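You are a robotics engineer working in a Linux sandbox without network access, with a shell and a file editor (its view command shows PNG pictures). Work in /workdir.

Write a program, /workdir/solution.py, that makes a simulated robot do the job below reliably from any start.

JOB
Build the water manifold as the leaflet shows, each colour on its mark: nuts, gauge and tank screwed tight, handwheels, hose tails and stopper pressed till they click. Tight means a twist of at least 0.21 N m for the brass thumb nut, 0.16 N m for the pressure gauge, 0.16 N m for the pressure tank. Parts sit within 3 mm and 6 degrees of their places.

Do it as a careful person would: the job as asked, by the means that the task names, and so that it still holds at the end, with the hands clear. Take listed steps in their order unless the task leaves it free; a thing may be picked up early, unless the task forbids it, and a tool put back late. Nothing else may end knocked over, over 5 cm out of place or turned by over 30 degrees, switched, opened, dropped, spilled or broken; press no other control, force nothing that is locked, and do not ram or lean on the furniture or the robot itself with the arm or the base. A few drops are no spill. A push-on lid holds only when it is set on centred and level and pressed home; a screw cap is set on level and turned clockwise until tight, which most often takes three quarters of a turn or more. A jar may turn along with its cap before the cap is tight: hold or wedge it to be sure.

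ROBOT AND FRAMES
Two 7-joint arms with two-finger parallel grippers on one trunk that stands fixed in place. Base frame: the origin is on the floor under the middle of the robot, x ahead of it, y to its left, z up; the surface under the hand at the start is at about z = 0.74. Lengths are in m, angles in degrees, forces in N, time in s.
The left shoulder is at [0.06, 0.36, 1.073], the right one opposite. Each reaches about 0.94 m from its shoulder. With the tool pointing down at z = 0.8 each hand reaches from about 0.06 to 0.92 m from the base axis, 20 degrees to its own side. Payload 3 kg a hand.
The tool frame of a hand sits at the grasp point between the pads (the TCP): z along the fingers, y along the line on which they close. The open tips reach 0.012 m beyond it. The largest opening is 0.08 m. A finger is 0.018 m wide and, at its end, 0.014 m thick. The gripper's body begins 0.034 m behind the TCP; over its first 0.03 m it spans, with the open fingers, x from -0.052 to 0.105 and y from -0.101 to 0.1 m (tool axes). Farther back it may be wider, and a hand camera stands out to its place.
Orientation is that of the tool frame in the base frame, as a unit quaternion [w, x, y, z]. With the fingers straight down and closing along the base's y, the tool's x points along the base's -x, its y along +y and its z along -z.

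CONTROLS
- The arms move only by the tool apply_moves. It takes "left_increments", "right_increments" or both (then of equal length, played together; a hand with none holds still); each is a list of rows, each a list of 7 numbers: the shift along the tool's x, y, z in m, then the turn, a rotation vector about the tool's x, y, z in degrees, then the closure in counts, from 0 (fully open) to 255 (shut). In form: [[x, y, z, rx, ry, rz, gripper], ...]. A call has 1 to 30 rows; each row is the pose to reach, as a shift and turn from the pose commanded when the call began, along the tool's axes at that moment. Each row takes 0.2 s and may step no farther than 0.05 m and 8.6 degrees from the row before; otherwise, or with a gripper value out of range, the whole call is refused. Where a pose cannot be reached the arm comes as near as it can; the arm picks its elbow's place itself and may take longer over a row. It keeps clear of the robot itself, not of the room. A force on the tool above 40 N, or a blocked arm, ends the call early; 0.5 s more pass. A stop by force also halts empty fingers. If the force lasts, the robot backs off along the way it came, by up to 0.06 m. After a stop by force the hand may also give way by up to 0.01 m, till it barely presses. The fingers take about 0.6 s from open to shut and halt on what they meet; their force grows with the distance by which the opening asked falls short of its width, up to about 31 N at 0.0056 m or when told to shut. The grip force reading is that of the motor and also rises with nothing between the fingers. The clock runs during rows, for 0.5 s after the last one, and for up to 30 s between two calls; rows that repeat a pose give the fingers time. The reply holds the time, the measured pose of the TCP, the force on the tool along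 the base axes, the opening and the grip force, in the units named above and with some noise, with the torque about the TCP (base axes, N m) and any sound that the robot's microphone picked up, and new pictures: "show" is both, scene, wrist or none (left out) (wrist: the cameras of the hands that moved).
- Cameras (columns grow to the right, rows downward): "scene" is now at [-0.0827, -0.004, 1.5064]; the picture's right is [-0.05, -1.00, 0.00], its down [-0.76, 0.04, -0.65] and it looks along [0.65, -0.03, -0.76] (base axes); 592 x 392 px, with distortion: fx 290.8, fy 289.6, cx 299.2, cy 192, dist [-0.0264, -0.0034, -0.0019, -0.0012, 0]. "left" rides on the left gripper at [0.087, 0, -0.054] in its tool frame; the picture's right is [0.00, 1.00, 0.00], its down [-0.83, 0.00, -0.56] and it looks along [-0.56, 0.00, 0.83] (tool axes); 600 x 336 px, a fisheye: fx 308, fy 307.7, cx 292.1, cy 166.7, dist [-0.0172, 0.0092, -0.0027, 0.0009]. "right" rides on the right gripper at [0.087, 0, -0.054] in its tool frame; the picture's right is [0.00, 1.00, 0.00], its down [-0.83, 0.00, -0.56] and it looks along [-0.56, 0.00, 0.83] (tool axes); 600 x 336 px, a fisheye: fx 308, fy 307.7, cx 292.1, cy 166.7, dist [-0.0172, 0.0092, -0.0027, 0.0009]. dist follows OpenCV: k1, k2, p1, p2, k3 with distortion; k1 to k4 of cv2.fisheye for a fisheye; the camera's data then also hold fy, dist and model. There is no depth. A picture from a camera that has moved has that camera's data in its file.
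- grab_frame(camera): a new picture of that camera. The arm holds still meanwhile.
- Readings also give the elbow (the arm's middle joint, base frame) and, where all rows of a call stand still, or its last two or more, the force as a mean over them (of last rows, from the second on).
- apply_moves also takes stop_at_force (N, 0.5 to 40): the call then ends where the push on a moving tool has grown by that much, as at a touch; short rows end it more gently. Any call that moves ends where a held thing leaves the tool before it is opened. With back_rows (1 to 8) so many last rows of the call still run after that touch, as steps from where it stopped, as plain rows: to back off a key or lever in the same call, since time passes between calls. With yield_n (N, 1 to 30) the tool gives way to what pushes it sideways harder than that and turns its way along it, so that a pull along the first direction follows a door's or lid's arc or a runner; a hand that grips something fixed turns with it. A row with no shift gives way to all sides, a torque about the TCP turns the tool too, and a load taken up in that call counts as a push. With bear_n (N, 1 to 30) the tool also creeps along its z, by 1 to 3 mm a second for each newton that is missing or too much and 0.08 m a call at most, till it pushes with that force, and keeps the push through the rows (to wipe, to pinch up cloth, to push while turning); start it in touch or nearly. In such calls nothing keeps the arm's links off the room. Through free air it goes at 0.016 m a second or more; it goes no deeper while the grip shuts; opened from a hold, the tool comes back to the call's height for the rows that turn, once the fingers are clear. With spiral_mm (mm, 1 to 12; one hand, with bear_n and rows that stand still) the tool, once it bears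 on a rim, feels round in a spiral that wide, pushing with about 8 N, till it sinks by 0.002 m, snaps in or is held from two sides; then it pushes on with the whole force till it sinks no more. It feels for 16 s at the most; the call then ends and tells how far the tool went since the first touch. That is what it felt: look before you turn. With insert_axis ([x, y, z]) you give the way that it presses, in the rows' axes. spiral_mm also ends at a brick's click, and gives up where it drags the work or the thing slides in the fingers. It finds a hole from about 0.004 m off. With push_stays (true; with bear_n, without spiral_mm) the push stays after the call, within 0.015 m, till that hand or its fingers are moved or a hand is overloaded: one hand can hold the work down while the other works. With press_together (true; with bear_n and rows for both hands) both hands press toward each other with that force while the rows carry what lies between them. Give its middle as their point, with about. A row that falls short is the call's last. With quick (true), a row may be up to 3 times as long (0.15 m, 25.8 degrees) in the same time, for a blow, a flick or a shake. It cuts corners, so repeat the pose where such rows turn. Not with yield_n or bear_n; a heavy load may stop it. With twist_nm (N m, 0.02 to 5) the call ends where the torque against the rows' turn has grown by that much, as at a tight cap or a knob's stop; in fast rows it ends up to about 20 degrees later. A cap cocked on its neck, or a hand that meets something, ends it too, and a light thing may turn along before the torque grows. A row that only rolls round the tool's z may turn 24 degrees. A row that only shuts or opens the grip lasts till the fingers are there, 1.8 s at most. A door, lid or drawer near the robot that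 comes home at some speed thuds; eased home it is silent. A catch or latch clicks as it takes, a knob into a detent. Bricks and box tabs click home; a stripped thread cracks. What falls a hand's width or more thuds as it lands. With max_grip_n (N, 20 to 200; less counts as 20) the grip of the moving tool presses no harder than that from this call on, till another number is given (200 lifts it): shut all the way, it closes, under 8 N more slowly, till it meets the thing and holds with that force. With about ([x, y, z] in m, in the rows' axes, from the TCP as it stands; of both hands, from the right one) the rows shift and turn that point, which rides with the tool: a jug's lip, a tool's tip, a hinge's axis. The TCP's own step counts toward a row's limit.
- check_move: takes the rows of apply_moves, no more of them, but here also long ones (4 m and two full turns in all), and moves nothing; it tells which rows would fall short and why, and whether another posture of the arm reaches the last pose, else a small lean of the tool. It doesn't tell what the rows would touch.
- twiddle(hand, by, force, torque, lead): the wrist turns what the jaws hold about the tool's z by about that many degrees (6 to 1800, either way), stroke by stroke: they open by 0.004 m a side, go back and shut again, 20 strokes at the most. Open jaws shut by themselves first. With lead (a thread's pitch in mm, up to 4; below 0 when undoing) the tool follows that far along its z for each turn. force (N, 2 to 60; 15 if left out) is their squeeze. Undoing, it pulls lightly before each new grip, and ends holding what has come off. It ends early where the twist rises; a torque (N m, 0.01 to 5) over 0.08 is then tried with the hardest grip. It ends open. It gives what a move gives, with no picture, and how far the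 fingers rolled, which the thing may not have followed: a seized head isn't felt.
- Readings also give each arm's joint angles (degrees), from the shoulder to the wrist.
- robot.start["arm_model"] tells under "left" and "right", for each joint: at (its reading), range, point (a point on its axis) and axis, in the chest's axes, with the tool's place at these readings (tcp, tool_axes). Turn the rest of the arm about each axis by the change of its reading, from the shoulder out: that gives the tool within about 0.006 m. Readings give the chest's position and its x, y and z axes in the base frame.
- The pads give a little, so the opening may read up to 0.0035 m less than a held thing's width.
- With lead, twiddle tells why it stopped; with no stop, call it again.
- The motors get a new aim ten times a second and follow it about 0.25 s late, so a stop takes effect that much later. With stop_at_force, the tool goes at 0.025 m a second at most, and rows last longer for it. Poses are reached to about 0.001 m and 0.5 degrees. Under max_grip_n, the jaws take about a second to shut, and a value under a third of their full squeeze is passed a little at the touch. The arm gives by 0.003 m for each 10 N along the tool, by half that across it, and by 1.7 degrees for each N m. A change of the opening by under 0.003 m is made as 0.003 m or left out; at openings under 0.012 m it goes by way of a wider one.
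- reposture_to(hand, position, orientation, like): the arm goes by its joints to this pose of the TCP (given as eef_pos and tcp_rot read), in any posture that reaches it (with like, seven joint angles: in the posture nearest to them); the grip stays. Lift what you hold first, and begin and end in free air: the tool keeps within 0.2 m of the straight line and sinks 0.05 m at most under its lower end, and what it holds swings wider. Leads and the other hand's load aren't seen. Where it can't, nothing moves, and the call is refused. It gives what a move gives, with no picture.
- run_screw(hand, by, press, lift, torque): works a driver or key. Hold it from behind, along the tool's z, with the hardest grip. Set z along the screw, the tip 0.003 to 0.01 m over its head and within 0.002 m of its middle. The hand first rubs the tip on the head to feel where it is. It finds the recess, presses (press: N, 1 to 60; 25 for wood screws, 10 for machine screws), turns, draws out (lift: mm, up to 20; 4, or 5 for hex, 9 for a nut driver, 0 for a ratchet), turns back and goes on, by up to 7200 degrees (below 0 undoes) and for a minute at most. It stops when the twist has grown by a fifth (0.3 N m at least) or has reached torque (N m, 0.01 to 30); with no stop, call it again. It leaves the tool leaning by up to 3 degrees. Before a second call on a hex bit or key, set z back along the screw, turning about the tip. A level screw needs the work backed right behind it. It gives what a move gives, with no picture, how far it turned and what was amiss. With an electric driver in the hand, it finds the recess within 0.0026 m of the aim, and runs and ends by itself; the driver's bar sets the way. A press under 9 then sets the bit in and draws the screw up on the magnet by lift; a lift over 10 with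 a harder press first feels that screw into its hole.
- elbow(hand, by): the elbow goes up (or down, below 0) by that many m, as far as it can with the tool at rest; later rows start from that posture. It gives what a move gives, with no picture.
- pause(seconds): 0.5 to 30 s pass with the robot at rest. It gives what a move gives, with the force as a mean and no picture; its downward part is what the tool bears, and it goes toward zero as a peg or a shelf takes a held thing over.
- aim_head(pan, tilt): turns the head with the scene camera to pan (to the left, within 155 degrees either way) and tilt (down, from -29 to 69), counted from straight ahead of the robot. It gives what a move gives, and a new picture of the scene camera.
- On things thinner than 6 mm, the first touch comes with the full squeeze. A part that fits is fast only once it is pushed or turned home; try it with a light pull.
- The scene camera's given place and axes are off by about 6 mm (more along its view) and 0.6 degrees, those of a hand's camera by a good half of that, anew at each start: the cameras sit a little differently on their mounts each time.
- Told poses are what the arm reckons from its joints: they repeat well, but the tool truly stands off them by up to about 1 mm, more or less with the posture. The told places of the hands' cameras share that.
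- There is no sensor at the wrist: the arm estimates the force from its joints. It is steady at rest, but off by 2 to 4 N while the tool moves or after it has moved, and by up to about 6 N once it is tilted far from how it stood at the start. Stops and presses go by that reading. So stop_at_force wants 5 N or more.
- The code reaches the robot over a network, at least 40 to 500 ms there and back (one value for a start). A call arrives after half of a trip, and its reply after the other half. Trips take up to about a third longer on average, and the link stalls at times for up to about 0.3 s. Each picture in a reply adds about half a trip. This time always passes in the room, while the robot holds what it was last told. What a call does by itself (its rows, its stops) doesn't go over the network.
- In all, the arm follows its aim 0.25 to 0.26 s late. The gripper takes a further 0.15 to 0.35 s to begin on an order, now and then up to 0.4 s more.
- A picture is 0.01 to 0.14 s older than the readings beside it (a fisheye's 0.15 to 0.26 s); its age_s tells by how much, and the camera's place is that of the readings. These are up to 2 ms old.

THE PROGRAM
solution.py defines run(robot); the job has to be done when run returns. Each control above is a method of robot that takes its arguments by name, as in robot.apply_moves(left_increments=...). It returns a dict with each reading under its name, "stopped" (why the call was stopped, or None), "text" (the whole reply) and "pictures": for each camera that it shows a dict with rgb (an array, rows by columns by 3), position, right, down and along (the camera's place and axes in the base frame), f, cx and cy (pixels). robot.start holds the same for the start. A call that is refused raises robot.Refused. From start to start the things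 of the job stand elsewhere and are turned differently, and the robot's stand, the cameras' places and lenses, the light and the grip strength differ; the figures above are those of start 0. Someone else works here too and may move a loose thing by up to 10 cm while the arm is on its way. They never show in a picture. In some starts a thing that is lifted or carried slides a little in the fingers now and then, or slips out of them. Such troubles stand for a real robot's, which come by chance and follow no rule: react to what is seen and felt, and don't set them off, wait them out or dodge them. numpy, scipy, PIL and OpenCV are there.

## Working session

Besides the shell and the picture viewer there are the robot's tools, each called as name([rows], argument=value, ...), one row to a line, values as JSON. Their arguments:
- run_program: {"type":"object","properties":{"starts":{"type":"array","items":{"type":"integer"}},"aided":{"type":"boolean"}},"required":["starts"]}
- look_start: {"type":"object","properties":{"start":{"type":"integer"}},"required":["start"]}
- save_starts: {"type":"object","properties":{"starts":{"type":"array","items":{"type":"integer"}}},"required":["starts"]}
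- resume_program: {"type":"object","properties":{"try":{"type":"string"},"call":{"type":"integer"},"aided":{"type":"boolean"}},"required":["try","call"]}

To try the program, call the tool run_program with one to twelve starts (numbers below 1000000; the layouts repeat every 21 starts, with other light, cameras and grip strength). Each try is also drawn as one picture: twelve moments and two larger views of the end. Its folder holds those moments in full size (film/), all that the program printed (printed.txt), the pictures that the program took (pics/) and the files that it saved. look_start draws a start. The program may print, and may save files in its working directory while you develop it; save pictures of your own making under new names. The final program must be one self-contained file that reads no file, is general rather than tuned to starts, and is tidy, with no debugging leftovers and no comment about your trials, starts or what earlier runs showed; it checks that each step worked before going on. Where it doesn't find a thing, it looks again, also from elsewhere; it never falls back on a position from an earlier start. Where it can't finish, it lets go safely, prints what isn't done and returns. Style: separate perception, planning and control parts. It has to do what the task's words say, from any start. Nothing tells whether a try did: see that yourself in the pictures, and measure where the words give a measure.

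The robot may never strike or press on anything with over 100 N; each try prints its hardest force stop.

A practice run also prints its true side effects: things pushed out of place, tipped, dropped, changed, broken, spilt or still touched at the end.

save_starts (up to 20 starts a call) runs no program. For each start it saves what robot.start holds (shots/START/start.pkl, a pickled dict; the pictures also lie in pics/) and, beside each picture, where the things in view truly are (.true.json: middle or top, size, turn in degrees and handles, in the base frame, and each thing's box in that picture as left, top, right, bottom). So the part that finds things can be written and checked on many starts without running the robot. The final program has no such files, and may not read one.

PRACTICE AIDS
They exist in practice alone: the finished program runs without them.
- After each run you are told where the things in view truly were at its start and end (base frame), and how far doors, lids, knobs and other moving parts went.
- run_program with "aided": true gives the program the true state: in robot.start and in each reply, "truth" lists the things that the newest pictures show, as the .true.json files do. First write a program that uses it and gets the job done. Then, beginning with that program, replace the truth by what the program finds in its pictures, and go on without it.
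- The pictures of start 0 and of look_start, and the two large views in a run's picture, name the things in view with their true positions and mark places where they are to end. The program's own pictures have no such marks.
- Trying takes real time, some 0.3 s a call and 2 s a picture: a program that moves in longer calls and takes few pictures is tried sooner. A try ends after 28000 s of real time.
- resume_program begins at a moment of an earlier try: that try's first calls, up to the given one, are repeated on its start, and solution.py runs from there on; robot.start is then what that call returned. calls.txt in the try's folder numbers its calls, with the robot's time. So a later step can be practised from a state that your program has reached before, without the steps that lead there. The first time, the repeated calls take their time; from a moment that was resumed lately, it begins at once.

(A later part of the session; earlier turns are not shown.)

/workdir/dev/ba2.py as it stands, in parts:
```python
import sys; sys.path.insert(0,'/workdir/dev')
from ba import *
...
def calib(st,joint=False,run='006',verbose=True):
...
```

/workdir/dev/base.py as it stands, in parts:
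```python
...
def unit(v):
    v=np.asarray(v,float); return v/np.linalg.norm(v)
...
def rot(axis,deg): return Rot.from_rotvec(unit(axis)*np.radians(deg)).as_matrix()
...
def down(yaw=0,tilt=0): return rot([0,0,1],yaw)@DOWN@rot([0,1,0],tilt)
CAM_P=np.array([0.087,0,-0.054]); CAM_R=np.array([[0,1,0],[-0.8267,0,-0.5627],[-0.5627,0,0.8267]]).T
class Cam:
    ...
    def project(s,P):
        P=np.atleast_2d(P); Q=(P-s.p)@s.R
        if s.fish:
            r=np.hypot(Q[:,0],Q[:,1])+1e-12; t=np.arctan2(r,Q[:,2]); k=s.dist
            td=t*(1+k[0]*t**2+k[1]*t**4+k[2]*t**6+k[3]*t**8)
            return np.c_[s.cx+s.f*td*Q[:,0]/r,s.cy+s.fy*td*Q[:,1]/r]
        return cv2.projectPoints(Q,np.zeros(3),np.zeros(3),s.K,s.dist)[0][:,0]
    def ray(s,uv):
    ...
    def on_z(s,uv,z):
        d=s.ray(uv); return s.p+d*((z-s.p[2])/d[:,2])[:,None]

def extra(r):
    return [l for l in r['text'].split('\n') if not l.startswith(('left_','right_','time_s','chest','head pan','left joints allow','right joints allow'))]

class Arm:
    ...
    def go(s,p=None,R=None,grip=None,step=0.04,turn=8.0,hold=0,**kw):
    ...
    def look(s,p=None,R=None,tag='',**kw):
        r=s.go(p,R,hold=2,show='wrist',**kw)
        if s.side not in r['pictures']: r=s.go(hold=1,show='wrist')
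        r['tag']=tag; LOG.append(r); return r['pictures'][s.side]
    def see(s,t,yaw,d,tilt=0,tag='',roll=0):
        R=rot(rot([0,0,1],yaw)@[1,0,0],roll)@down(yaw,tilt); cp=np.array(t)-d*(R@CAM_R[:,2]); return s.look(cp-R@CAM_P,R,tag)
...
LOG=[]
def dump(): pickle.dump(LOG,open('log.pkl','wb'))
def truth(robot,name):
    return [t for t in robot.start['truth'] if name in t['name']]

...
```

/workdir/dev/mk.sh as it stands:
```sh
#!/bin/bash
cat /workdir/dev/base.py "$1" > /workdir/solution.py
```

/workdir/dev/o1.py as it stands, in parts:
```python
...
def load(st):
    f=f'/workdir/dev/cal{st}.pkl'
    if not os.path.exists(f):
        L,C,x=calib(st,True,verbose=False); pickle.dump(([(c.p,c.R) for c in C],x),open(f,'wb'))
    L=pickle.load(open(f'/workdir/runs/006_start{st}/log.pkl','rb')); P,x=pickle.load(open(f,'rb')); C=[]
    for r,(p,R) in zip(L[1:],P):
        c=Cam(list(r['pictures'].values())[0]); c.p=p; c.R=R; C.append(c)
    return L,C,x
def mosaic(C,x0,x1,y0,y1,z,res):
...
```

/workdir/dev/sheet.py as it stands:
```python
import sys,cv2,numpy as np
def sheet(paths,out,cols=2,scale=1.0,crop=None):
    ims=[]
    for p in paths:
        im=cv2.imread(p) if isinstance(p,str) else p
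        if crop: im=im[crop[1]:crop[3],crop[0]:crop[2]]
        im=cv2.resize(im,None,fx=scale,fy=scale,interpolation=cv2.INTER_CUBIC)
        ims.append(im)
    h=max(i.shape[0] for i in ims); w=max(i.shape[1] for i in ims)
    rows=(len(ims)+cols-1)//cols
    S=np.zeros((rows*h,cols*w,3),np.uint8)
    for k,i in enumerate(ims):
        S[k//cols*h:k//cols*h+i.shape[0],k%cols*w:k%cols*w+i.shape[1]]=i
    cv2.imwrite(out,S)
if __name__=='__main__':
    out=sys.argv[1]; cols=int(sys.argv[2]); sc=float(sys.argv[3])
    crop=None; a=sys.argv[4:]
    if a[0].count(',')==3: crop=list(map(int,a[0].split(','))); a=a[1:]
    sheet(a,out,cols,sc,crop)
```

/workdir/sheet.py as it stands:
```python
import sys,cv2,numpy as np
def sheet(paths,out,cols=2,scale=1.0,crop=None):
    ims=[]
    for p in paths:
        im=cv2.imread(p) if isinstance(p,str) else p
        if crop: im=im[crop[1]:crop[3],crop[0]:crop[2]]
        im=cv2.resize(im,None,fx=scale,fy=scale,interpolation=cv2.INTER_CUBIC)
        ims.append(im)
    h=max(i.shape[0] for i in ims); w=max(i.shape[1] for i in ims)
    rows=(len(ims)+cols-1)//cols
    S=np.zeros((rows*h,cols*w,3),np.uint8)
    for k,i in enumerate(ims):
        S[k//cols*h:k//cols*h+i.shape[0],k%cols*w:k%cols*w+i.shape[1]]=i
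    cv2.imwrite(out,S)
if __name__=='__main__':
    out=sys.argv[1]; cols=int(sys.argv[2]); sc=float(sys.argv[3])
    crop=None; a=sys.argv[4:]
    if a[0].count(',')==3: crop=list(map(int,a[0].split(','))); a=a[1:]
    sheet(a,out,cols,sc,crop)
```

View /workdir/v/a.png

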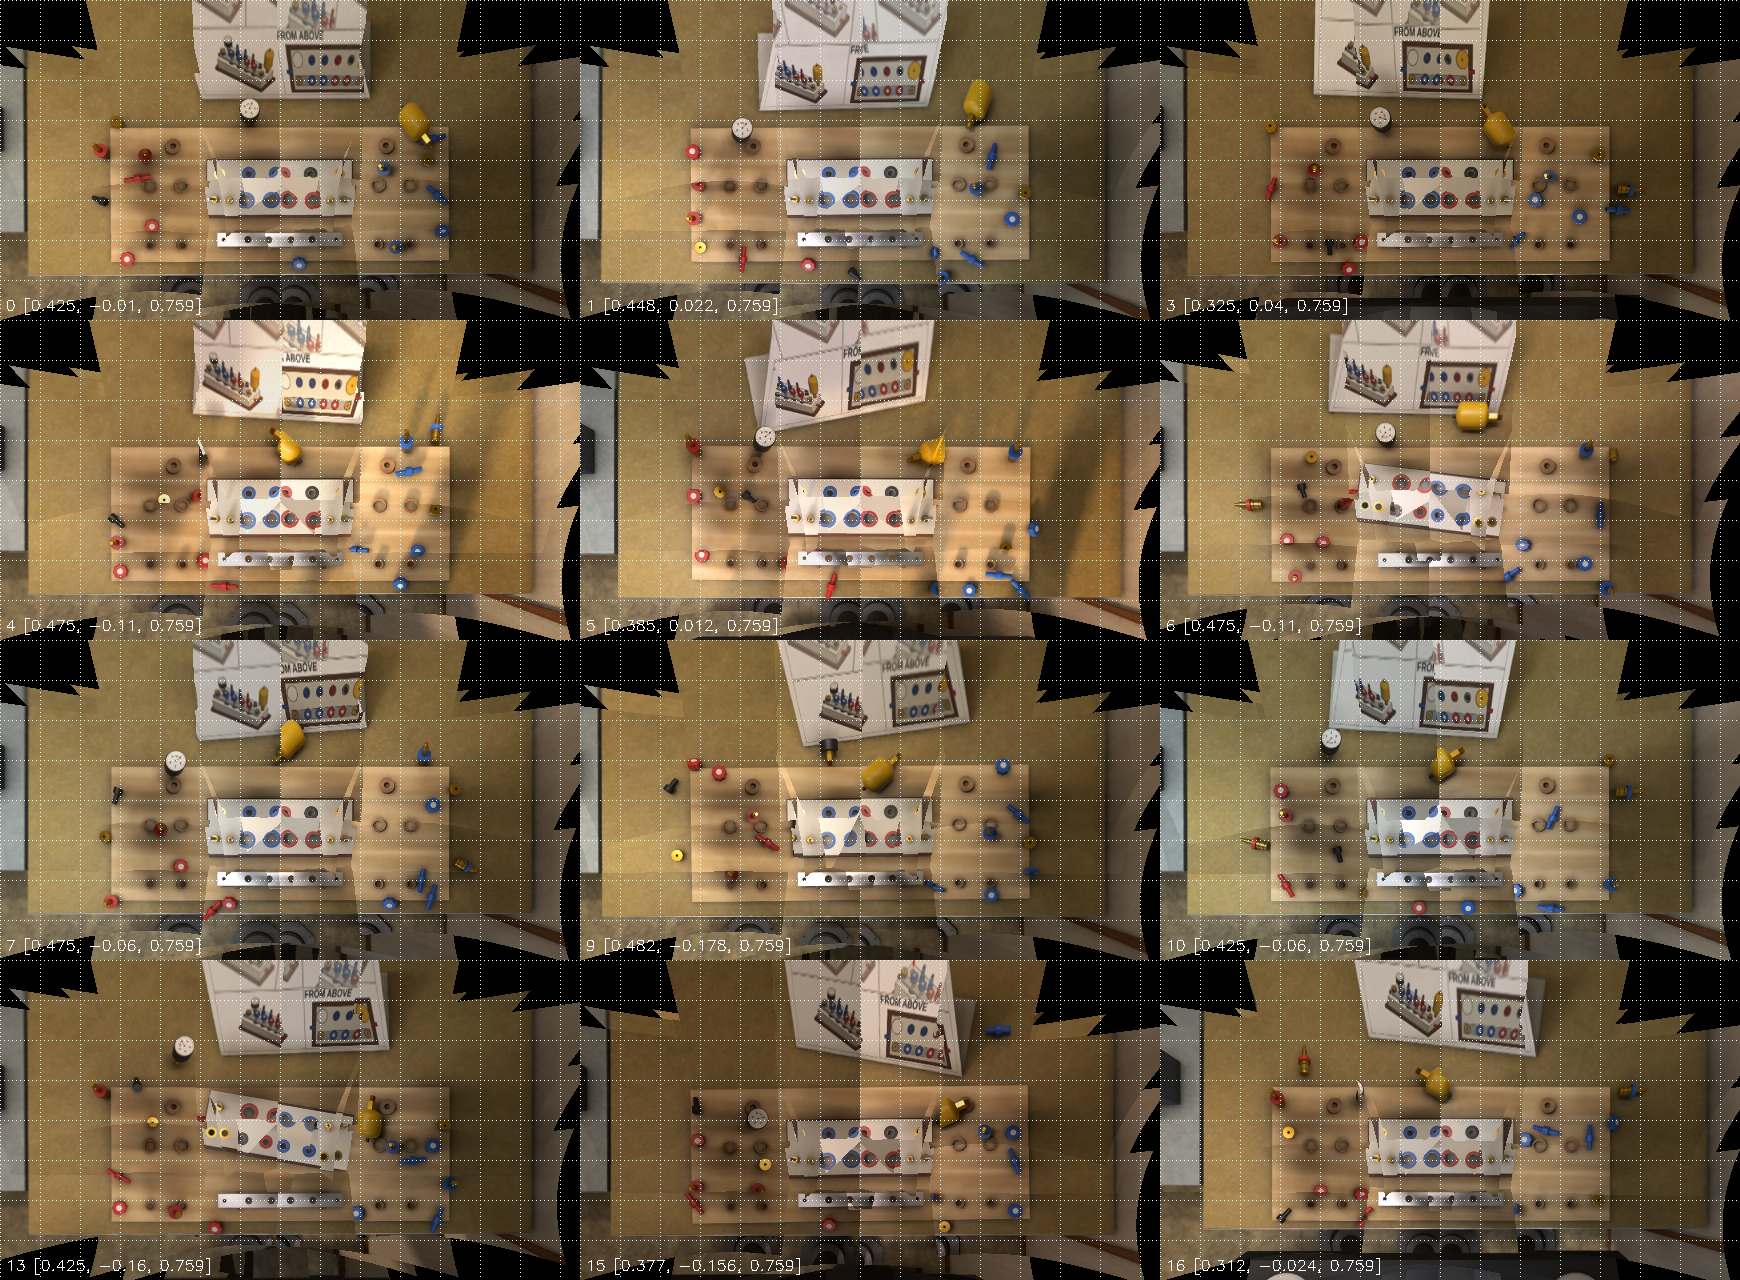

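```bash
cd /workdir
cat > dev/x5.py <<'E'
def run(robot):
    a=Arm(robot,'right'); b=Arm(robot,'left')
    LOG.append(robot.start)
    c=np.array(truth(robot,'block')[0]['centre']); c[2]=0.8
    b.go([0.38,0.42,1.08])
    st={0.597:13,0.555:10,0.507:15}[round(c[0],3)]
    T={13:{'right':[((0.62,-0.385,0.775),0,0.16,34),((0.62,-0.385,0.775),-60,0.16,20),((0.523,-0.489,0.76),0,0.125,34),((0.397,-0.359,0.757),0,0.125,34)],
           'left':[((0.617,0.159,0.757),0,0.125,34),((0.487,0.239,0.76),0,0.125,34),((0.688,0.275,0.772),0,0.13,-30),((0.617,0.159,0.757),0,0.12,-15)]},
       10:{'right':[((0.578,-0.345,0.76),0,0.125,34),((0.4,-0.257,0.757),0,0.12,-25)],
           'left':[((0.517,0.394,0.756),0,0.125,34),((0.49,0.198,0.758),0,0.125,34),((0.517,0.394,0.756),90,0.125,0),((0.517,0.394,0.756),-90,0.13,0),((0.394,0.131,0.757),0,0.11,-30)]},
       15:{'right':[((0.48,-0.29,0.815),90,0.15,-25),((0.507,-0.154,0.80),0,0.3,34)],
           'left':[((0.577,0.099,0.78),0,0.15,-25),((0.577,0.099,0.78),-90,0.15,-25),((0.577,0.099,0.78),0,0.16,34),((0.48,-0.02,0.815),-90,0.15,-25)]}}[st]
    for h,sg in ((a,-1),(b,1)):
        for t,yaw,d,tilt in (((-0.01,0,0),0,0.28,0),((0,sg*0.02,0),-sg*80,0.26,0),((0,sg*0.06,0),sg*80,0.28,10),((0,sg*0.04,0),0,0.22,25)):
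            h.see(c+t,yaw,d,tilt,'cal')
        for t,yaw,d,tilt in T[h.side]:
            R=down(yaw,tilt); p=np.array(t)-d*(R@CAM_R[:,2])-R@CAM_P
            h.go([p[0],p[1],0.95],R)
            h.look(p,R,'close')
            h.go([p[0],p[1],0.95],R)
        h.go([0.38,sg*0.40,1.08],down())
    dump()
E
dev/mk.sh dev/x5.py
```

```text
(no output)
```

run_program(starts=[10,13,15], aided=true)

```text
start 10: the program ran to its end; ended at 84 s after 32 calls; force stops 0; side effects: none; picture: runs/007_start10/film.png
truly, at the start (base frame, m): manifold block middle [0.555, -0.06, 0.789], turned -90.0 degrees; valve cartridge middle [0.641, -0.523, 0.755], turned -13.0 degrees; valve cartridge middle [0.413, -0.475, 0.779], turned 35.0 degrees; valve cartridge middle [0.517, 0.394, 0.756], turned -14.0 degrees; valve cartridge middle [0.584, 0.315, 0.779], turned 150.0 degrees; keeper plate middle [0.425, -0.06, 0.759], turned -90.0 degrees; valve handwheel middle [0.4, -0.257, 0.756], turned 47.0 degrees; hose tail middle [0.578, -0.345, 0.759], turned -112.0 degrees; valve handwheel middle [0.359, -0.128, 0.75], turned -8.0 degrees; hose tail middle [0.357, -0.337, 0.75], turned 173.0 degrees; valve handwheel middle [0.358, -0.008, 0.748], turned -12.0 degrees; hose tail middle [0.413, 0.32, 0.76], turned -59.0 degrees; valve handwheel middle [0.643, 0.33, 0.756], turned 156.0 degrees; blanking stopper middle [0.49, 0.198, 0.758], turned 152.0 degrees; brass thumb nut middle [0.394, 0.131, 0.757], turned 37.0 degrees; brass thumb nut middle [0.715, -0.478, 0.75], turned -48.0 degrees
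truly, at the end (base frame, m): manifold block middle [0.555, -0.06, 0.789], turned -90.0 degrees; valve cartridge middle [0.641, -0.523, 0.755], turned -13.0 degrees; valve cartridge middle [0.413, -0.475, 0.779], turned 35.0 degrees; valve cartridge middle [0.517, 0.394, 0.756], turned -14.0 degrees; valve cartridge middle [0.584, 0.315, 0.779], turned 150.0 degrees; keeper plate middle [0.425, -0.06, 0.759], turned -90.0 degrees; valve handwheel middle [0.4, -0.257, 0.756], turned 47.0 degrees; hose tail middle [0.578, -0.345, 0.759], turned -112.0 degrees; valve handwheel middle [0.359, -0.128, 0.75], turned -8.0 degrees; hose tail middle [0.357, -0.337, 0.75], turned 173.0 degrees; valve handwheel middle [0.358, -0.008, 0.748], turned -12.0 degrees; hose tail middle [0.413, 0.32, 0.76], turned -59.0 degrees; valve handwheel middle [0.643, 0.33, 0.756], turned 156.0 degrees; blanking stopper middle [0.49, 0.198, 0.758], turned 152.0 degrees; brass thumb nut middle [0.394, 0.131, 0.757], turned 37.0 degrees; brass thumb nut middle [0.715, -0.478, 0.75], turned -48.0 degrees

start 13: the program ran to its end; ended at 84 s after 35 calls; force stops 1, the hardest at 40 N; side effects: none; picture: runs/007_start13/film.png
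truly, at the start (base frame, m): manifold block middle [0.597, -0.152, 0.789], turned 80.0 degrees; valve cartridge middle [0.464, -0.57, 0.779], turned 163.0 degrees; valve cartridge middle [0.552, -0.444, 0.779], turned -165.0 degrees; valve cartridge middle [0.404, 0.111, 0.779], turned -147.0 degrees; valve cartridge middle [0.688, 0.275, 0.77], turned 85.0 degrees; keeper plate middle [0.425, -0.16, 0.759], turned -90.0 degrees; valve handwheel middle [0.557, -0.535, 0.756], turned 66.0 degrees; hose tail middle [0.523, -0.489, 0.759], turned -174.0 degrees; valve handwheel middle [0.397, -0.359, 0.756], turned 140.0 degrees; hose tail middle [0.381, -0.547, 0.759], turned -113.0 degrees; valve handwheel middle [0.361, -0.002, 0.751], turned -24.0 degrees; hose tail middle [0.487, 0.239, 0.76], turned -33.0 degrees; valve handwheel middle [0.411, 0.237, 0.756], turned -112.0 degrees; blanking stopper middle [0.71, 0.196, 0.754], turned 31.0 degrees; brass thumb nut middle [0.617, 0.159, 0.757], turned 106.0 degrees; brass thumb nut middle [0.61, -0.562, 0.757], turned -168.0 degrees
truly, at the end (base frame, m): manifold block middle [0.597, -0.152, 0.789], turned 80.0 degrees; valve cartridge middle [0.464, -0.57, 0.779], turned 163.0 degrees; valve cartridge middle [0.552, -0.444, 0.779], turned -165.0 degrees; valve cartridge middle [0.404, 0.111, 0.779], turned -147.0 degrees; valve cartridge middle [0.688, 0.275, 0.77], turned 85.0 degrees; keeper plate middle [0.425, -0.16, 0.759], turned -90.0 degrees; valve handwheel middle [0.557, -0.535, 0.756], turned 66.0 degrees; hose tail middle [0.523, -0.489, 0.759], turned -174.0 degrees; valve handwheel middle [0.397, -0.359, 0.756], turned 140.0 degrees; hose tail middle [0.381, -0.547, 0.759], turned -113.0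 degrees; valve handwheel middle [0.361, -0.002, 0.751], turned -24.0 degrees; hose tail middle [0.487, 0.239, 0.76], turned -33.0 degrees; valve handwheel middle [0.411, 0.237, 0.756], turned -111.0 degrees; blanking stopper middle [0.71, 0.196, 0.754], turned 31.0 degrees; brass thumb nut middle [0.617, 0.159, 0.757], turned 106.0 degrees; brass thumb nut middle [0.61, -0.562, 0.757], turned -168.0 degrees

start 15: the program ran to its end; ended at 73 s after 29 calls; force stops 0; side effects: none; picture: runs/007_start15/film.png
truly, at the start (base frame, m): manifold block middle [0.507, -0.154, 0.789], turned -89.0 degrees; valve cartridge middle [0.386, -0.343, 0.779], turned 96.0 degrees; valve cartridge middle [0.543, -0.467, 0.779], turned 82.0 degrees; valve cartridge middle [0.413, 0.244, 0.779], turned -84.0 degrees; valve cartridge middle [0.407, 0.11, 0.779], turned -8.0 degrees; keeper plate middle [0.377, -0.156, 0.759], turned -89.0 degrees; valve handwheel middle [0.352, -0.537, 0.756], turned -4.0 degrees; hose tail middle [0.472, -0.536, 0.759], turned 110.0 degrees; valve handwheel middle [0.544, -0.532, 0.756], turned 116.0 degrees; hose tail middle [0.793, -0.498, 0.751], turned -177.0 degrees; valve handwheel middle [0.319, -0.078, 0.753], turned -129.0 degrees; hose tail middle [0.37, 0.254, 0.76], turned -52.0 degrees; valve handwheel middle [0.525, 0.246, 0.756], turned -73.0 degrees; blanking stopper middle [0.609, 0.25, 0.758], turned 56.0 degrees; brass thumb nut middle [0.464, 0.091, 0.757], turned -40.0 degrees; brass thumb nut middle [0.314, -0.37, 0.748], turned 142.0 degrees
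truly, at the end (base frame, m): manifold block middle [0.507, -0.154, 0.789], turned -89.0 degrees; valve cartridge middle [0.386, -0.343, 0.779], turned 96.0 degrees; valve cartridge middle [0.543, -0.467, 0.779], turned 82.0 degrees; valve cartridge middle [0.413, 0.244, 0.779], turned -84.0 degrees; valve cartridge middle [0.407, 0.11, 0.779], turned -8.0 degrees; keeper plate middle [0.377, -0.156, 0.759], turned -89.0 degrees; valve handwheel middle [0.352, -0.537, 0.756], turned -4.0 degrees; hose tail middle [0.472, -0.536, 0.759], turned 110.0 degrees; valve handwheel middle [0.544, -0.532, 0.756], turned 116.0 degrees; hose tail middle [0.793, -0.498, 0.751], turned -177.0 degrees; valve handwheel middle [0.319, -0.078, 0.753], turned -129.0 degrees; hose tail middle [0.37, 0.254, 0.76], turned -52.0 degrees; valve handwheel middle [0.525, 0.246, 0.756], turned -73.0 degrees; blanking stopper middle [0.609, 0.25, 0.758], turned 56.0 degrees; brass thumb nut middle [0.464, 0.091, 0.757], turned -40.0 degrees; brass thumb nut middle [0.314, -0.37, 0.748], turned 142.0 degrees
```

```bash
cd /workdir; cat runs/007*/log.txt | cut -c1-300; python3 - <<'E'
import pickle,cv2
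from sheet import sheet
ims=[]
for st in (13,10,15):
    L=pickle.load(open(f'runs/007_start{st}/log.pkl','rb'))
    for i,r in enumerate(L[1:]):
        if r['tag']=='close':
            im=list(r['pictures'].values())[0]['rgb'][:,:,::-1]
            im=cv2.rotate(im[167-125:167+125,292-125:292+125].copy(),cv2.ROTATE_180); cv2.putText(im,f'{st}:{i}',(3,14),0,0.45,(255,255,255)); ims.append(im)
sheet(ims,'v/a.png',6,1.25)
E
```

```text
right n 4 t 27.7 err [ -0.3   0.1 -82.6] 0.12 gap 0.08 F [0.4 1.  0.4] q [75.6, -13.5, -72.5, 163.0, -108.7, 13.9, 107.1] None ["right hand out of reach, approached as far as the arm can: row 2 (row 2: the arm would meet the robot's body; short by 0.01 m and 0.0 degrees)"]
right n 6 t 31.5 err [ 0.5  0.6 26. ] 0.72 gap 0.0799 F [1.5 0.3 3.1] q [-8.3, 36.3, -4.1, 104.0, -4.2, 73.7, -10.0] stopped in row 5 (right hand): the force on the tool passed its limit at 40 N (the readings are from after the stop); the commanded pose is now the measured one ['stops so far: 1, the
right n 4 t 33.1 err [-0.5  0.9 -0.2] 0.4 gap 0.0801 F [ 1.7  0.2 -2.6] q [-7.4, 23.2, -4.7, 103.3, -5.2, 86.7, -10.3] None ['stops so far: 1, the hardest at 40 N']
right n 5 t 34.8 err [-1.1  1.  -1.9] 0.54 gap 0.0801 F [ 1.3  0.6 -1.4] q [-0.5, 1.8, 0.9, 133.9, -0.2, 78.1, 0.7] None ['stops so far: 1, the hardest at 40 N']
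right n 6 t 36.8 err [0.3 0.3 0.8] 0.32 gap 0.0801 F [ 0.3  0.7 -1.5] q [-0.7, 22.7, 0.7, 134.6, 0.0, 56.8, 0.2] None ['stops so far: 1, the hardest at 40 N']
right n 5 t 38.6 err [ 0.2 -0.2  0.3] 0.26 gap 0.0801 F [ 0.3  0.5 -1.7] q [-0.7, 1.8, 0.7, 133.4, 0.2, 78.7, 0.0] None ['stops so far: 1, the hardest at 40 N']
right n 5 t 40.3 err [ 1.1 -1.3  0.7] 0.47 gap 0.0801 F [ 0.   0.6 -0.4] q [-3.8, -42.0, -3.2, 155.1, -2.2, 67.0, -5.7] None ['stops so far: 1, the hardest at 40 N']
left n 17 t 44.5 err [ 0.2 -0.6 -0.2] 0.0 gap 0.0801 F [0.1 0.7 0.9] q [27.5, 31.6, 25.4, 91.1, -15.0, 60.7, 57.0] None ['stops so far: 1, the hardest at 40 N']
left n 13 t 47.9 err [ 0.5 -0.1 -0.1] 0.16 gap 0.0801 F [-1.5  2.7  2. ] q [10.3, 34.8, 35.6, 92.7, -22.7, 59.8, -27.4] None ['stops so far: 1, the hardest at 40 N']
left n 23 t 53.3 err [ 0.5  0.4 -0.1] 0.14 gap 0.0801 F [-1.2  2.6  0.1] q [34.1, 32.8, 8.6, 86.2, 4.8, 56.3, 118.7] None ['stops so far: 1, the hardest at 40 N']
left n 13 t 56.9 err [-1.1  1.  -0.3] 0.24 gap 0.0801 F [-0.2  2.4  1.4] q [29.3, 67.2, 19.9, 32.7, -2.5, 100.8, 40.5] None ['stops so far: 1, the hardest at 40 N']
left n 7 t 59.6 err [ 0.1  0.3 -0.3] 0.12 gap 0.0801 F [-1.4  2.3  0.1] q [4.9, 45.9, 16.4, 67.7, -0.7, 100.0, 20.0] None ['stops so far: 1, the hardest at 40 N']
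left n 7 t 61.7 err [ 0.1 -0.5 -0.3] 0.12 gap 0.0801 F [-0.9  1.7  0.2] q [6.4, 58.7, 14.1, 69.1, -2.4, 85.8, 18.3] None ['stops so far: 1, the hardest at 40 N']
left n 5 t 63.6 err [0.3 0.4 0.2] 0.13 gap 0.0801 F [-2.3  2.5  1.1] q [5.7, 45.6, 15.2, 67.8, 0.0, 99.9, 19.7] None ['stops so far: 1, the hardest at 40 N']
left n 4 t 65.8 err [ 0.8 -0.9 -0.4] 0.14 gap 0.0801 F [-1.   2.1  0.2] q [-2.0, 18.2, 14.9, 111.7, 2.9, 83.8, 12.5] None ['stops so far: 1, the hardest at 40 N']
left n 6 t 68.5 err [ 0.7 -0.8 -0.1] 0.14 gap 0.0801 F [-1.3  2.5  1. ] q [-1.8, 35.1, 14.5, 112.9, -1.4, 66.2, 13.6] None ['stops so far: 1, the hardest at 40 N']
left n 4 t 70.2 err [-0.5 -0.3  0. ] 0.21 gap 0.0801 F [ 0.   2.2 -2.1] q [-3.3, 17.9, 16.3, 112.2, 2.7, 83.6, 12.6] None ['stops so far: 1, the hardest at 40 N']
left n 9 t 72.7 err [0.5 0.3 0.5] 0.21 gap 0.0801 F [-1.6  0.1  0.1] q [3.5, 14.4, 1.5, 130.4, -28.1, 5.9, 31.9] None ['stops so far: 1, the hardest at 40 N']
left n 6 t 74.6 err [ 0.5 -0.3  0.5] 0.21 gap 0.0801 F [-0.7  0.3  0.8] q [20.5, 33.2, -18.1, 126.5, -35.0, -10.3, 43.8] None ['stops so far: 1, the hardest at 40 N']
left n 4 t 76.2 err [0.  0.2 0.2] 0.23 gap 0.0801 F [-0.2  0.9  1.5] q [3.3, 14.3, 1.6, 130.5, -28.4, 5.9, 32.2] None ['stops so far: 1, the hardest at 40 N']
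left n 4 t 77.8 err [-0.3  0.1 -0.6] 0.26 gap 0.0801 F [-0.2  1.8  3.3] q [8.1, 12.7, 11.8, 126.0, -16.0, 28.3, 32.8] None ['stops so far: 1, the hardest at 40 N']
left n 6 t 79.7 err [-0.5 -0.1 -0.4] 0.26 gap 0.0801 F [-0.6 -0.6  2.9] q [13.1, 31.0, 4.2, 123.9, -30.3, 12.4, 45.5] None ['stops so far: 1, the hardest at 40 N']
left n 4 t 81.3 err [-0.   0.  -0.3] 0.26 gap 0.0801 F [-0.7  1.7  1.5] q [5.6, 12.8, 14.3, 126.0, -16.8, 28.3, 33.3] None ['stops so far: 1, the hardest at 40 N']
left n 10 t 84.1 err [ 0.1 -0.7 -0.3] 0.41 gap 0.0801 F [ 1.9 -0.3  1.5] q [-5.3, -42.5, -1.7, 155.6, -1.0, 66.5, -6.2] None ['stops so far: 1, the hardest at 40 N']
```

View /workdir/v/a.png

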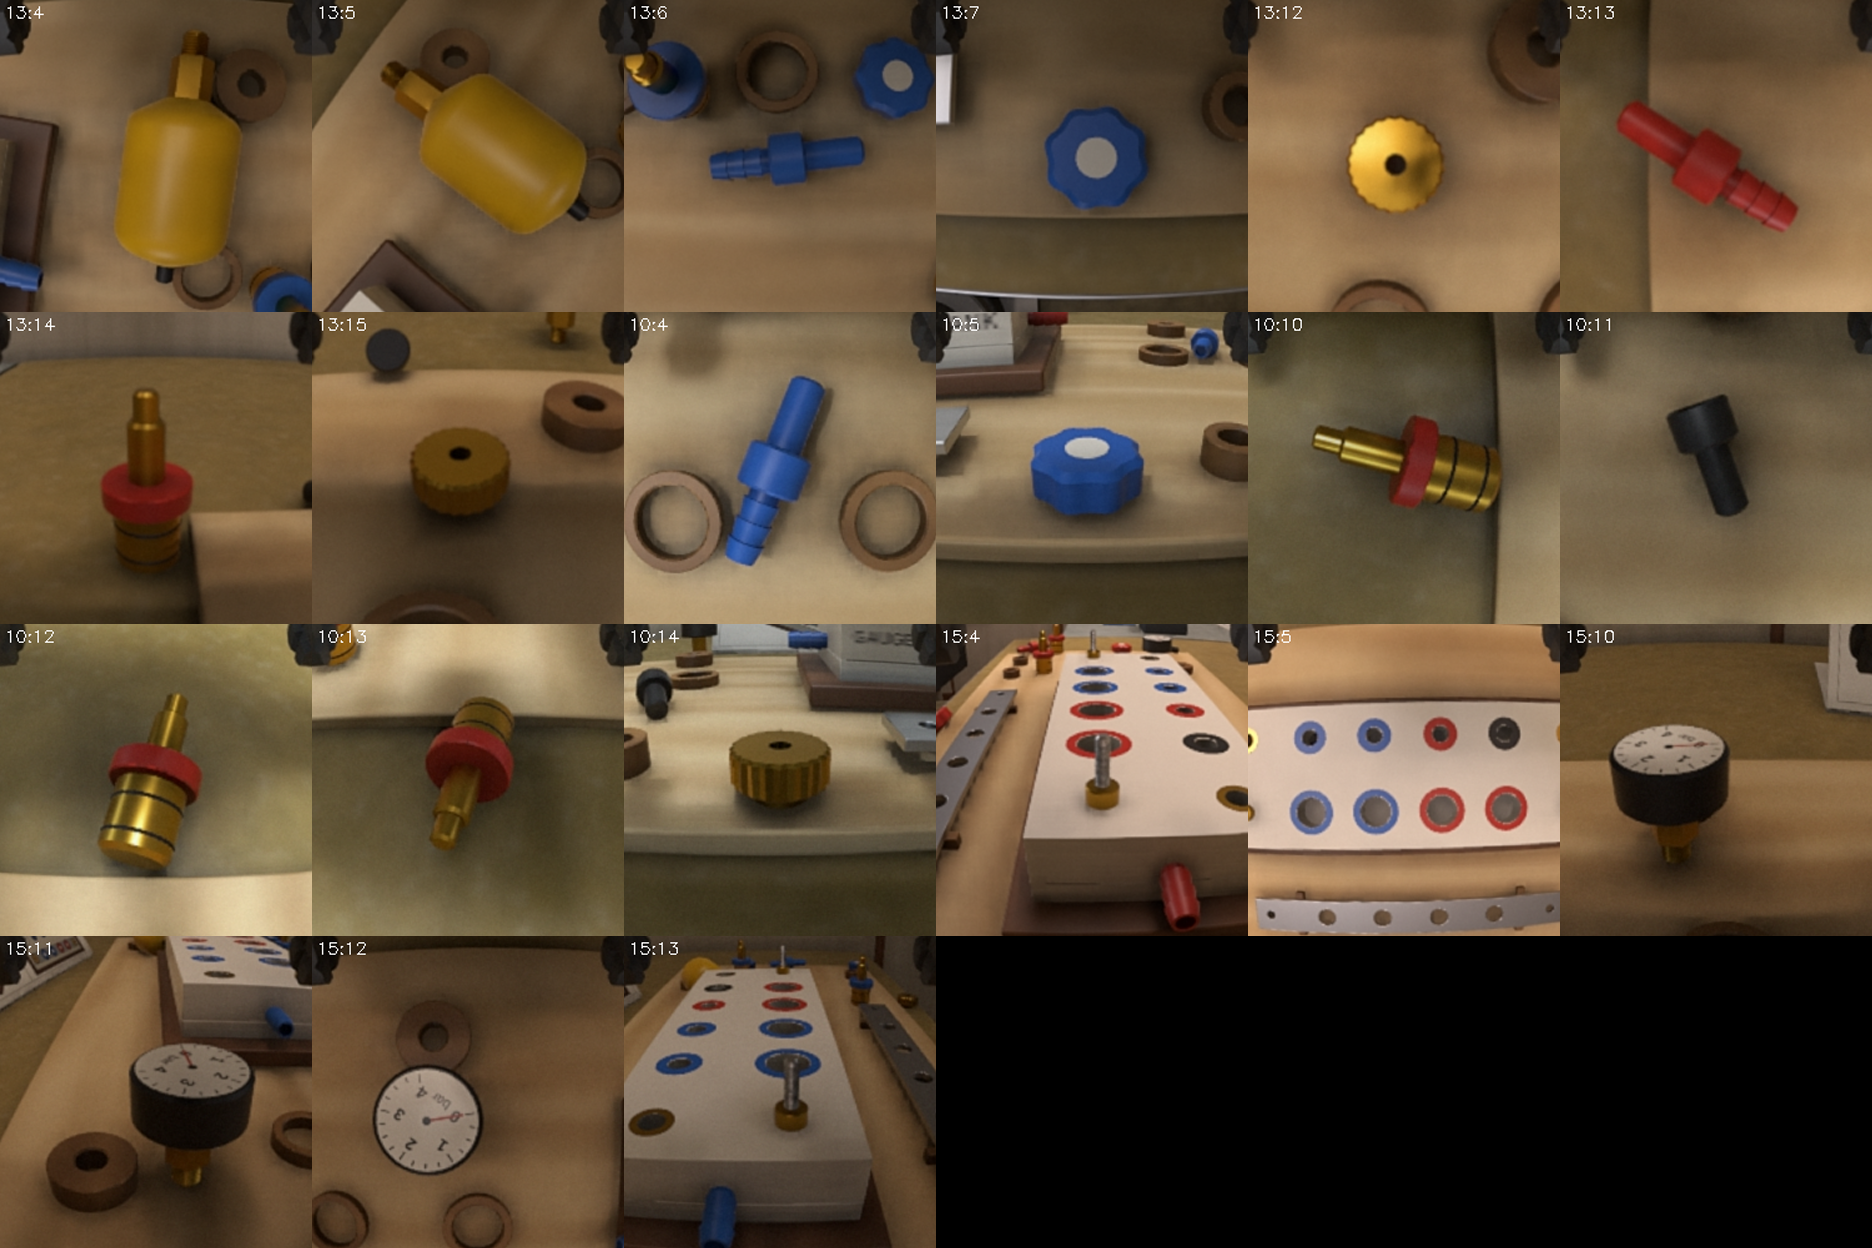

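```bash
cd /workdir; sed -i "s/'left joints allow','right joints allow'/'left joints allow','right joints allow','stops so far'/" dev/base.py; cat > dev/m1.py <<'E'
import sys; sys.path.insert(0,'/workdir/dev')
from ba2 import *
from sheet import sheet
import os
D={}
def cams(st):
    f=f'dev/cal7_{st}.pkl'
    if not os.path.exists(f):
        L,C,x=calib(st,True,run='007'); pickle.dump((C,x),open(f,'wb'))
    return pickle.load(open(f,'rb'))
def px(u,v,tile): # sheet px -> picture px
    u=(u-tile[0]*312)/1.25; v=(v-tile[1]*312)/1.25
    return (292-125+249-u,167-125+249-v)
def axial(c,b,u,L,W,res=0.0002,gain=1.6):
    u=unit(u); w=unit(np.cross(u,b+u*L/2-c.p))
    zs=np.arange(-0.005,L,res); rs=np.arange(-W,W,res); Z,R=np.meshgrid(zs,rs)
    uv=c.project(b+Z.reshape(-1,1)*u+R.reshape(-1,1)*w).astype(np.float32).reshape(Z.shape+(2,))
    im=np.clip(cv2.remap(c.rgb,uv[...,0],uv[...,1],cv2.INTER_CUBIC)[:,:,::-1]*gain,0,255).astype(np.uint8).copy()
    for z in np.arange(0,L,0.005):
        k=int(round((z+0.005)/res)); im[::5,k]=255
        if round(z*1000)%10==0: cv2.putText(im,str(round(z*1000)),(k+1,10),0,0.35,(255,255,255))
    for r in np.arange(-0.05,0.05,0.005):
        k=int(round((r+W)/res))
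        if 0<=k<im.shape[0]: im[k,::5]=255
    return im
def tri(ca,pa,cb,pb):
    A=np.zeros((3,3));b=np.zeros(3)
    for c,p in ((ca,pa),(cb,pb)):
        d=c.ray(p)[0]; M=np.eye(3)-np.outer(d,d); A+=M; b+=M@c.p
    return np.linalg.solve(A,b)
if __name__=='__main__':
    C13,_=cams(13); C10,_=cams(10); C15,_=cams(15)
    ims=[]
    def lying(c,tile,p0,z0,p1,z1,L,W,res=0.0002):
        b=c.on_z([px(*p0,tile)],z0)[0]; t=c.on_z([px(*p1,tile)],z1)[0]; print(b.round(4),t.round(4),np.linalg.norm(t-b).round(4)); ims.append(axial(c,b,t-b,L,W,res))
    lying(C13[13],(5,0),(1626,114),0.7595,(1789,219),0.7595,0.07,0.02,0.00014)
    lying(C10[10],(4,1),(1500,480),0.7512,(1313,437),0.7607,0.07,0.02,0.00014)
    lying(C10[11],(5,1),(1731,514),0.7548,(1696,402),0.762,0.05,0.02,0.00014)
    t0=tri(C13[4],px(196,31,(0,0)),C13[5],px(387,70,(1,0))); t1=tri(C13[4],px(164,281,(0,0)),C13[5],px(585,214,(1,0))); print(t0,t1,np.linalg.norm(t1-t0))
    ims.append(axial(C13[4],t0,t1-t0,0.125,0.034,0.00024))
    g=tri(C15[12],px(427,1120,(1,3)),C15[11],px(192,1066,(0,3))); print('gauge',g)
    ims.append(axial(C15[10],np.r_[g[:2],0.749],[0,0,1],0.07,0.025,0.00017,2))
    n=C13[12].on_z([px(1395,164,(4,0))],0.765)[0]; print(n)
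    n=C10[14].on_z([px(780,745,(2,2))],0.765)[0]; print(n)
    ims.append(axial(C10[14],np.r_[n[:2],0.749],[0,0,1],0.03,0.02,0.00014,2))
    sheet(ims,'v/a.png',3,1.0)
E
rm v/a.png; python3 dev/m1.py
```

```text
13 63 rms 0.105 R [ 1.3  1.2 -5. ] [-0.    0.21 -0.11] L [-0.2  3.4  3.6] [-0.13 -0.36  0.32] blk [-1.   1.1  2.3] 0.2
    dq [-0.05 -0.22  0.11 -0.08 -0.02  0.11 -0.02 -0.1   0.03 -0.07 -0.08  0.08
 -0.06 -0.03]
10 61 rms 0.064 R [-0.7  1.8  1.6] [ 0.28 -0.31  0.05] L [ 0.9 -1.8 -1.8] [ 0.31 -0.13  0.13] blk [ 1.2  1.1 -0.4] 0.1
    dq [ 0.1   0.09  0.02  0.02  0.04 -0.07  0.02 -0.03  0.12 -0.02 -0.01  0.05
 -0.08 -0.02]
15 84 rms 0.192 R [ 1.3 -3.7 -0.1] [-0.02  0.6   0.09] L [-0.9 -0.1 -3.6] [ 0.11  0.64 -0.04] blk [ 1.2 -1.2 -1.4] -0.1
    dq [ 0.12 -0.04 -0.15  0.21 -0.01 -0.   -0.02 -0.13  0.37  0.01 -0.14  0.03
  0.03  0.02]
[0.5045 0.2659 0.7595] [0.4707 0.2135 0.7595] 0.0624Traceback (most recent call last):
  File "/workdir/dev/m1.py", line 36, in <module>
    lying(C13[13],(5,0),(1626,114),0.7595,(1789,219),0.7595,0.07,0.02,0.00014)
    ~~~~~^^^^^^^^^^^^^^^^^^^^^^^^^^^^^^^^^^^^^^^^^^^^^^^^^^^^^^^^^^^^^^^^^^^^^
  File "/workdir/dev/m1.py", line 35, in lying
    b=c.on_z([px(*p0,tile)],z0)[0]; t=c.on_z([px(*p1,tile)],z1)[0]; print(b.round(4),t.round(4),np.linalg.norm(t-b).round(4)); ims.append(axial(c,b,t-b,L,W,res))
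                                                                                                                                          ~~~~~^^^^^^^^^^^^^^^^^
  File "/workdir/dev/m1.py", line 20, in axial
    k=int(round((z+0.005)/res)); im[::5,k]=255
                                 ~~^^^^^^^
IndexError: index 536 is out of bounds for axis 1 with size 536
```

View /workdir/v/a.png

```text
The path /workdir/v/a.png does not exist. Please provide a valid path.
```

```bash
cd /workdir; sed -i 's/for z in np.arange(0,L,0.005)/for z in np.arange(0,L-0.001,0.005)/' dev/m1.py; python3 dev/m1.py
```

```text
[0.5045 0.2659 0.7595] [0.4707 0.2135 0.7595] 0.0624
[0.5088 0.3615 0.7512] [0.5231 0.4237 0.7607] 0.0645
[0.4698 0.193  0.7548] [0.5063 0.2043 0.762 ] 0.0388
[ 0.67770754 -0.40164152  0.77576366] [ 0.56639115 -0.38777628  0.7764125 ] 0.1121784545311292
gauge [0.56514548 0.11419423 0.79733616]
[0.61781128 0.16004208 0.765     ]
[0.39591872 0.13131148 0.765     ]
```

View /workdir/v/a.png

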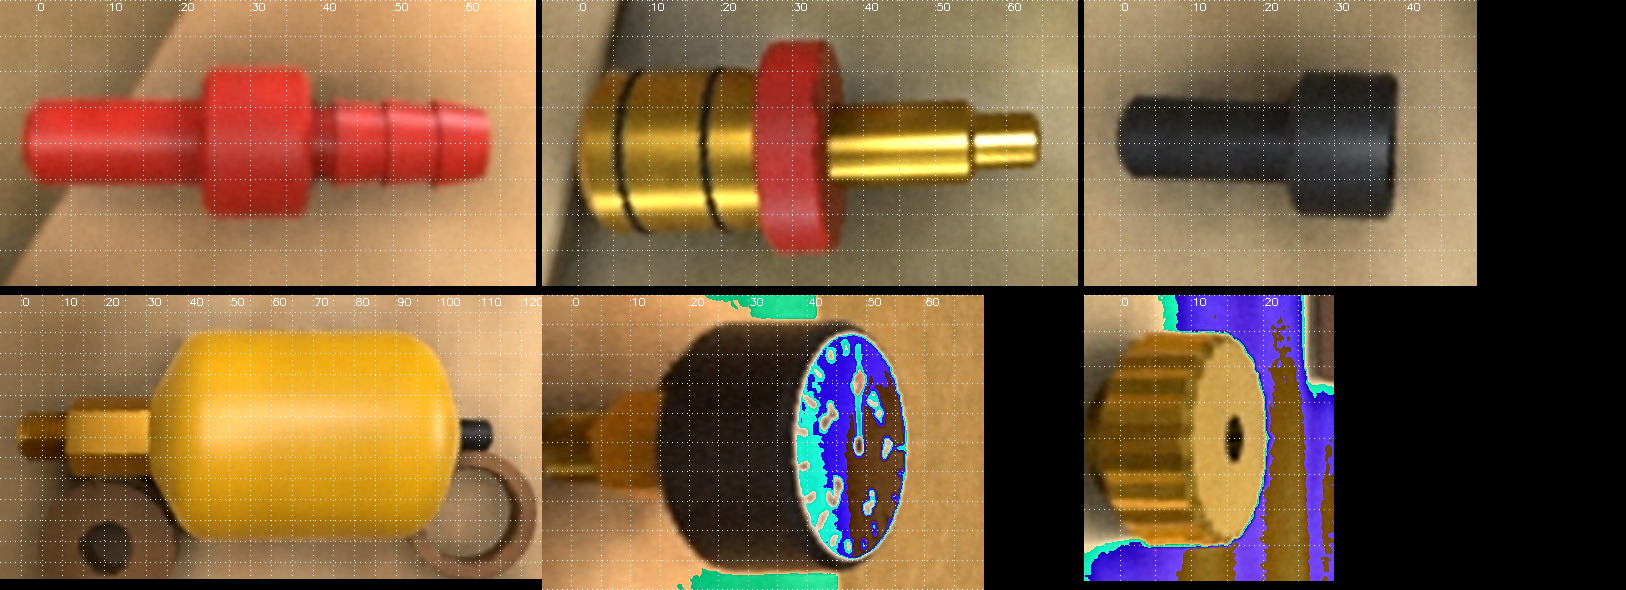

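```bash
cd /workdir
cat > dev/c1.py <<'E'
import sys; sys.path.insert(0,'/workdir/dev')
from o1 import *
from sheet import sheet
ims=[]
for st,vi in ((0,7),(4,7),(5,6),(16,16),(3,15),(10,16)):
    L,C,x=load(st); side=0 if vi<9 else 9
    Rb=rot([0,0,1],np.degrees(x[15])); P=np.array([[a,b,0] for a in np.linspace(-.1,.1,20) for b in (-0.003,0.005)])@Rb.T+x[12:15]
    w=[]
    for c in C[side:side+4]:
        uv=c.project(P).astype(int); ok=(uv[:,0]>0)&(uv[:,0]<599)&(uv[:,1]>0)&(uv[:,1]<230); v=c.rgb[uv[ok,1],uv[ok,0]].astype(float); w.append(np.median(v,0))
    print(st,np.array(w).round().tolist())
    w=np.median(np.array(w)/np.array(w)[:,1:2],0)
    im=cv2.GaussianBlur(C[vi].rgb.astype(np.float32),(0,0),0.7)/w+4
    a=np.log(im[...,1]/im[...,2]); b=np.log(im[...,0]/im[...,1])
    f=lambda v,lo,hi: cv2.applyColorMap(np.clip((v-lo)/(hi-lo)*255,0,255).astype(np.uint8),cv2.COLORMAP_TURBO)
    ims+=[C[vi].rgb[:,:,::-1],f(a,-0.5,1.5),f(b,-0.5,1.0)]
sheet(ims,'v/a.png',3,0.85)
E
rm v/a.png; python3 dev/c1.py
```

```text
0 [[225.0, 208.0, 186.0], [209.0, 194.0, 176.0], [203.0, 188.0, 168.0], [186.0, 172.0, 158.0]]
4 [[255.0, 255.0, 243.0], [255.0, 253.0, 234.0], [241.0, 236.0, 214.0], [238.0, 228.0, 203.0]]
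5 [[252.0, 232.0, 206.0], [255.0, 255.0, 238.0], [244.0, 222.0, 194.0], [236.0, 218.0, 194.0]]
16 [[214.0, 198.0, 180.0], [169.0, 154.0, 136.0], [177.0, 162.0, 144.0], [158.0, 146.0, 130.0]]
3 [[184.0, 164.0, 140.0], [147.0, 130.0, 107.0], [160.0, 143.0, 120.0], [151.0, 133.0, 111.0]]
10 [[216.0, 219.0, 214.0], [150.0, 148.0, 140.0], [149.0, 148.0, 140.0], [128.0, 126.0, 122.0]]
```

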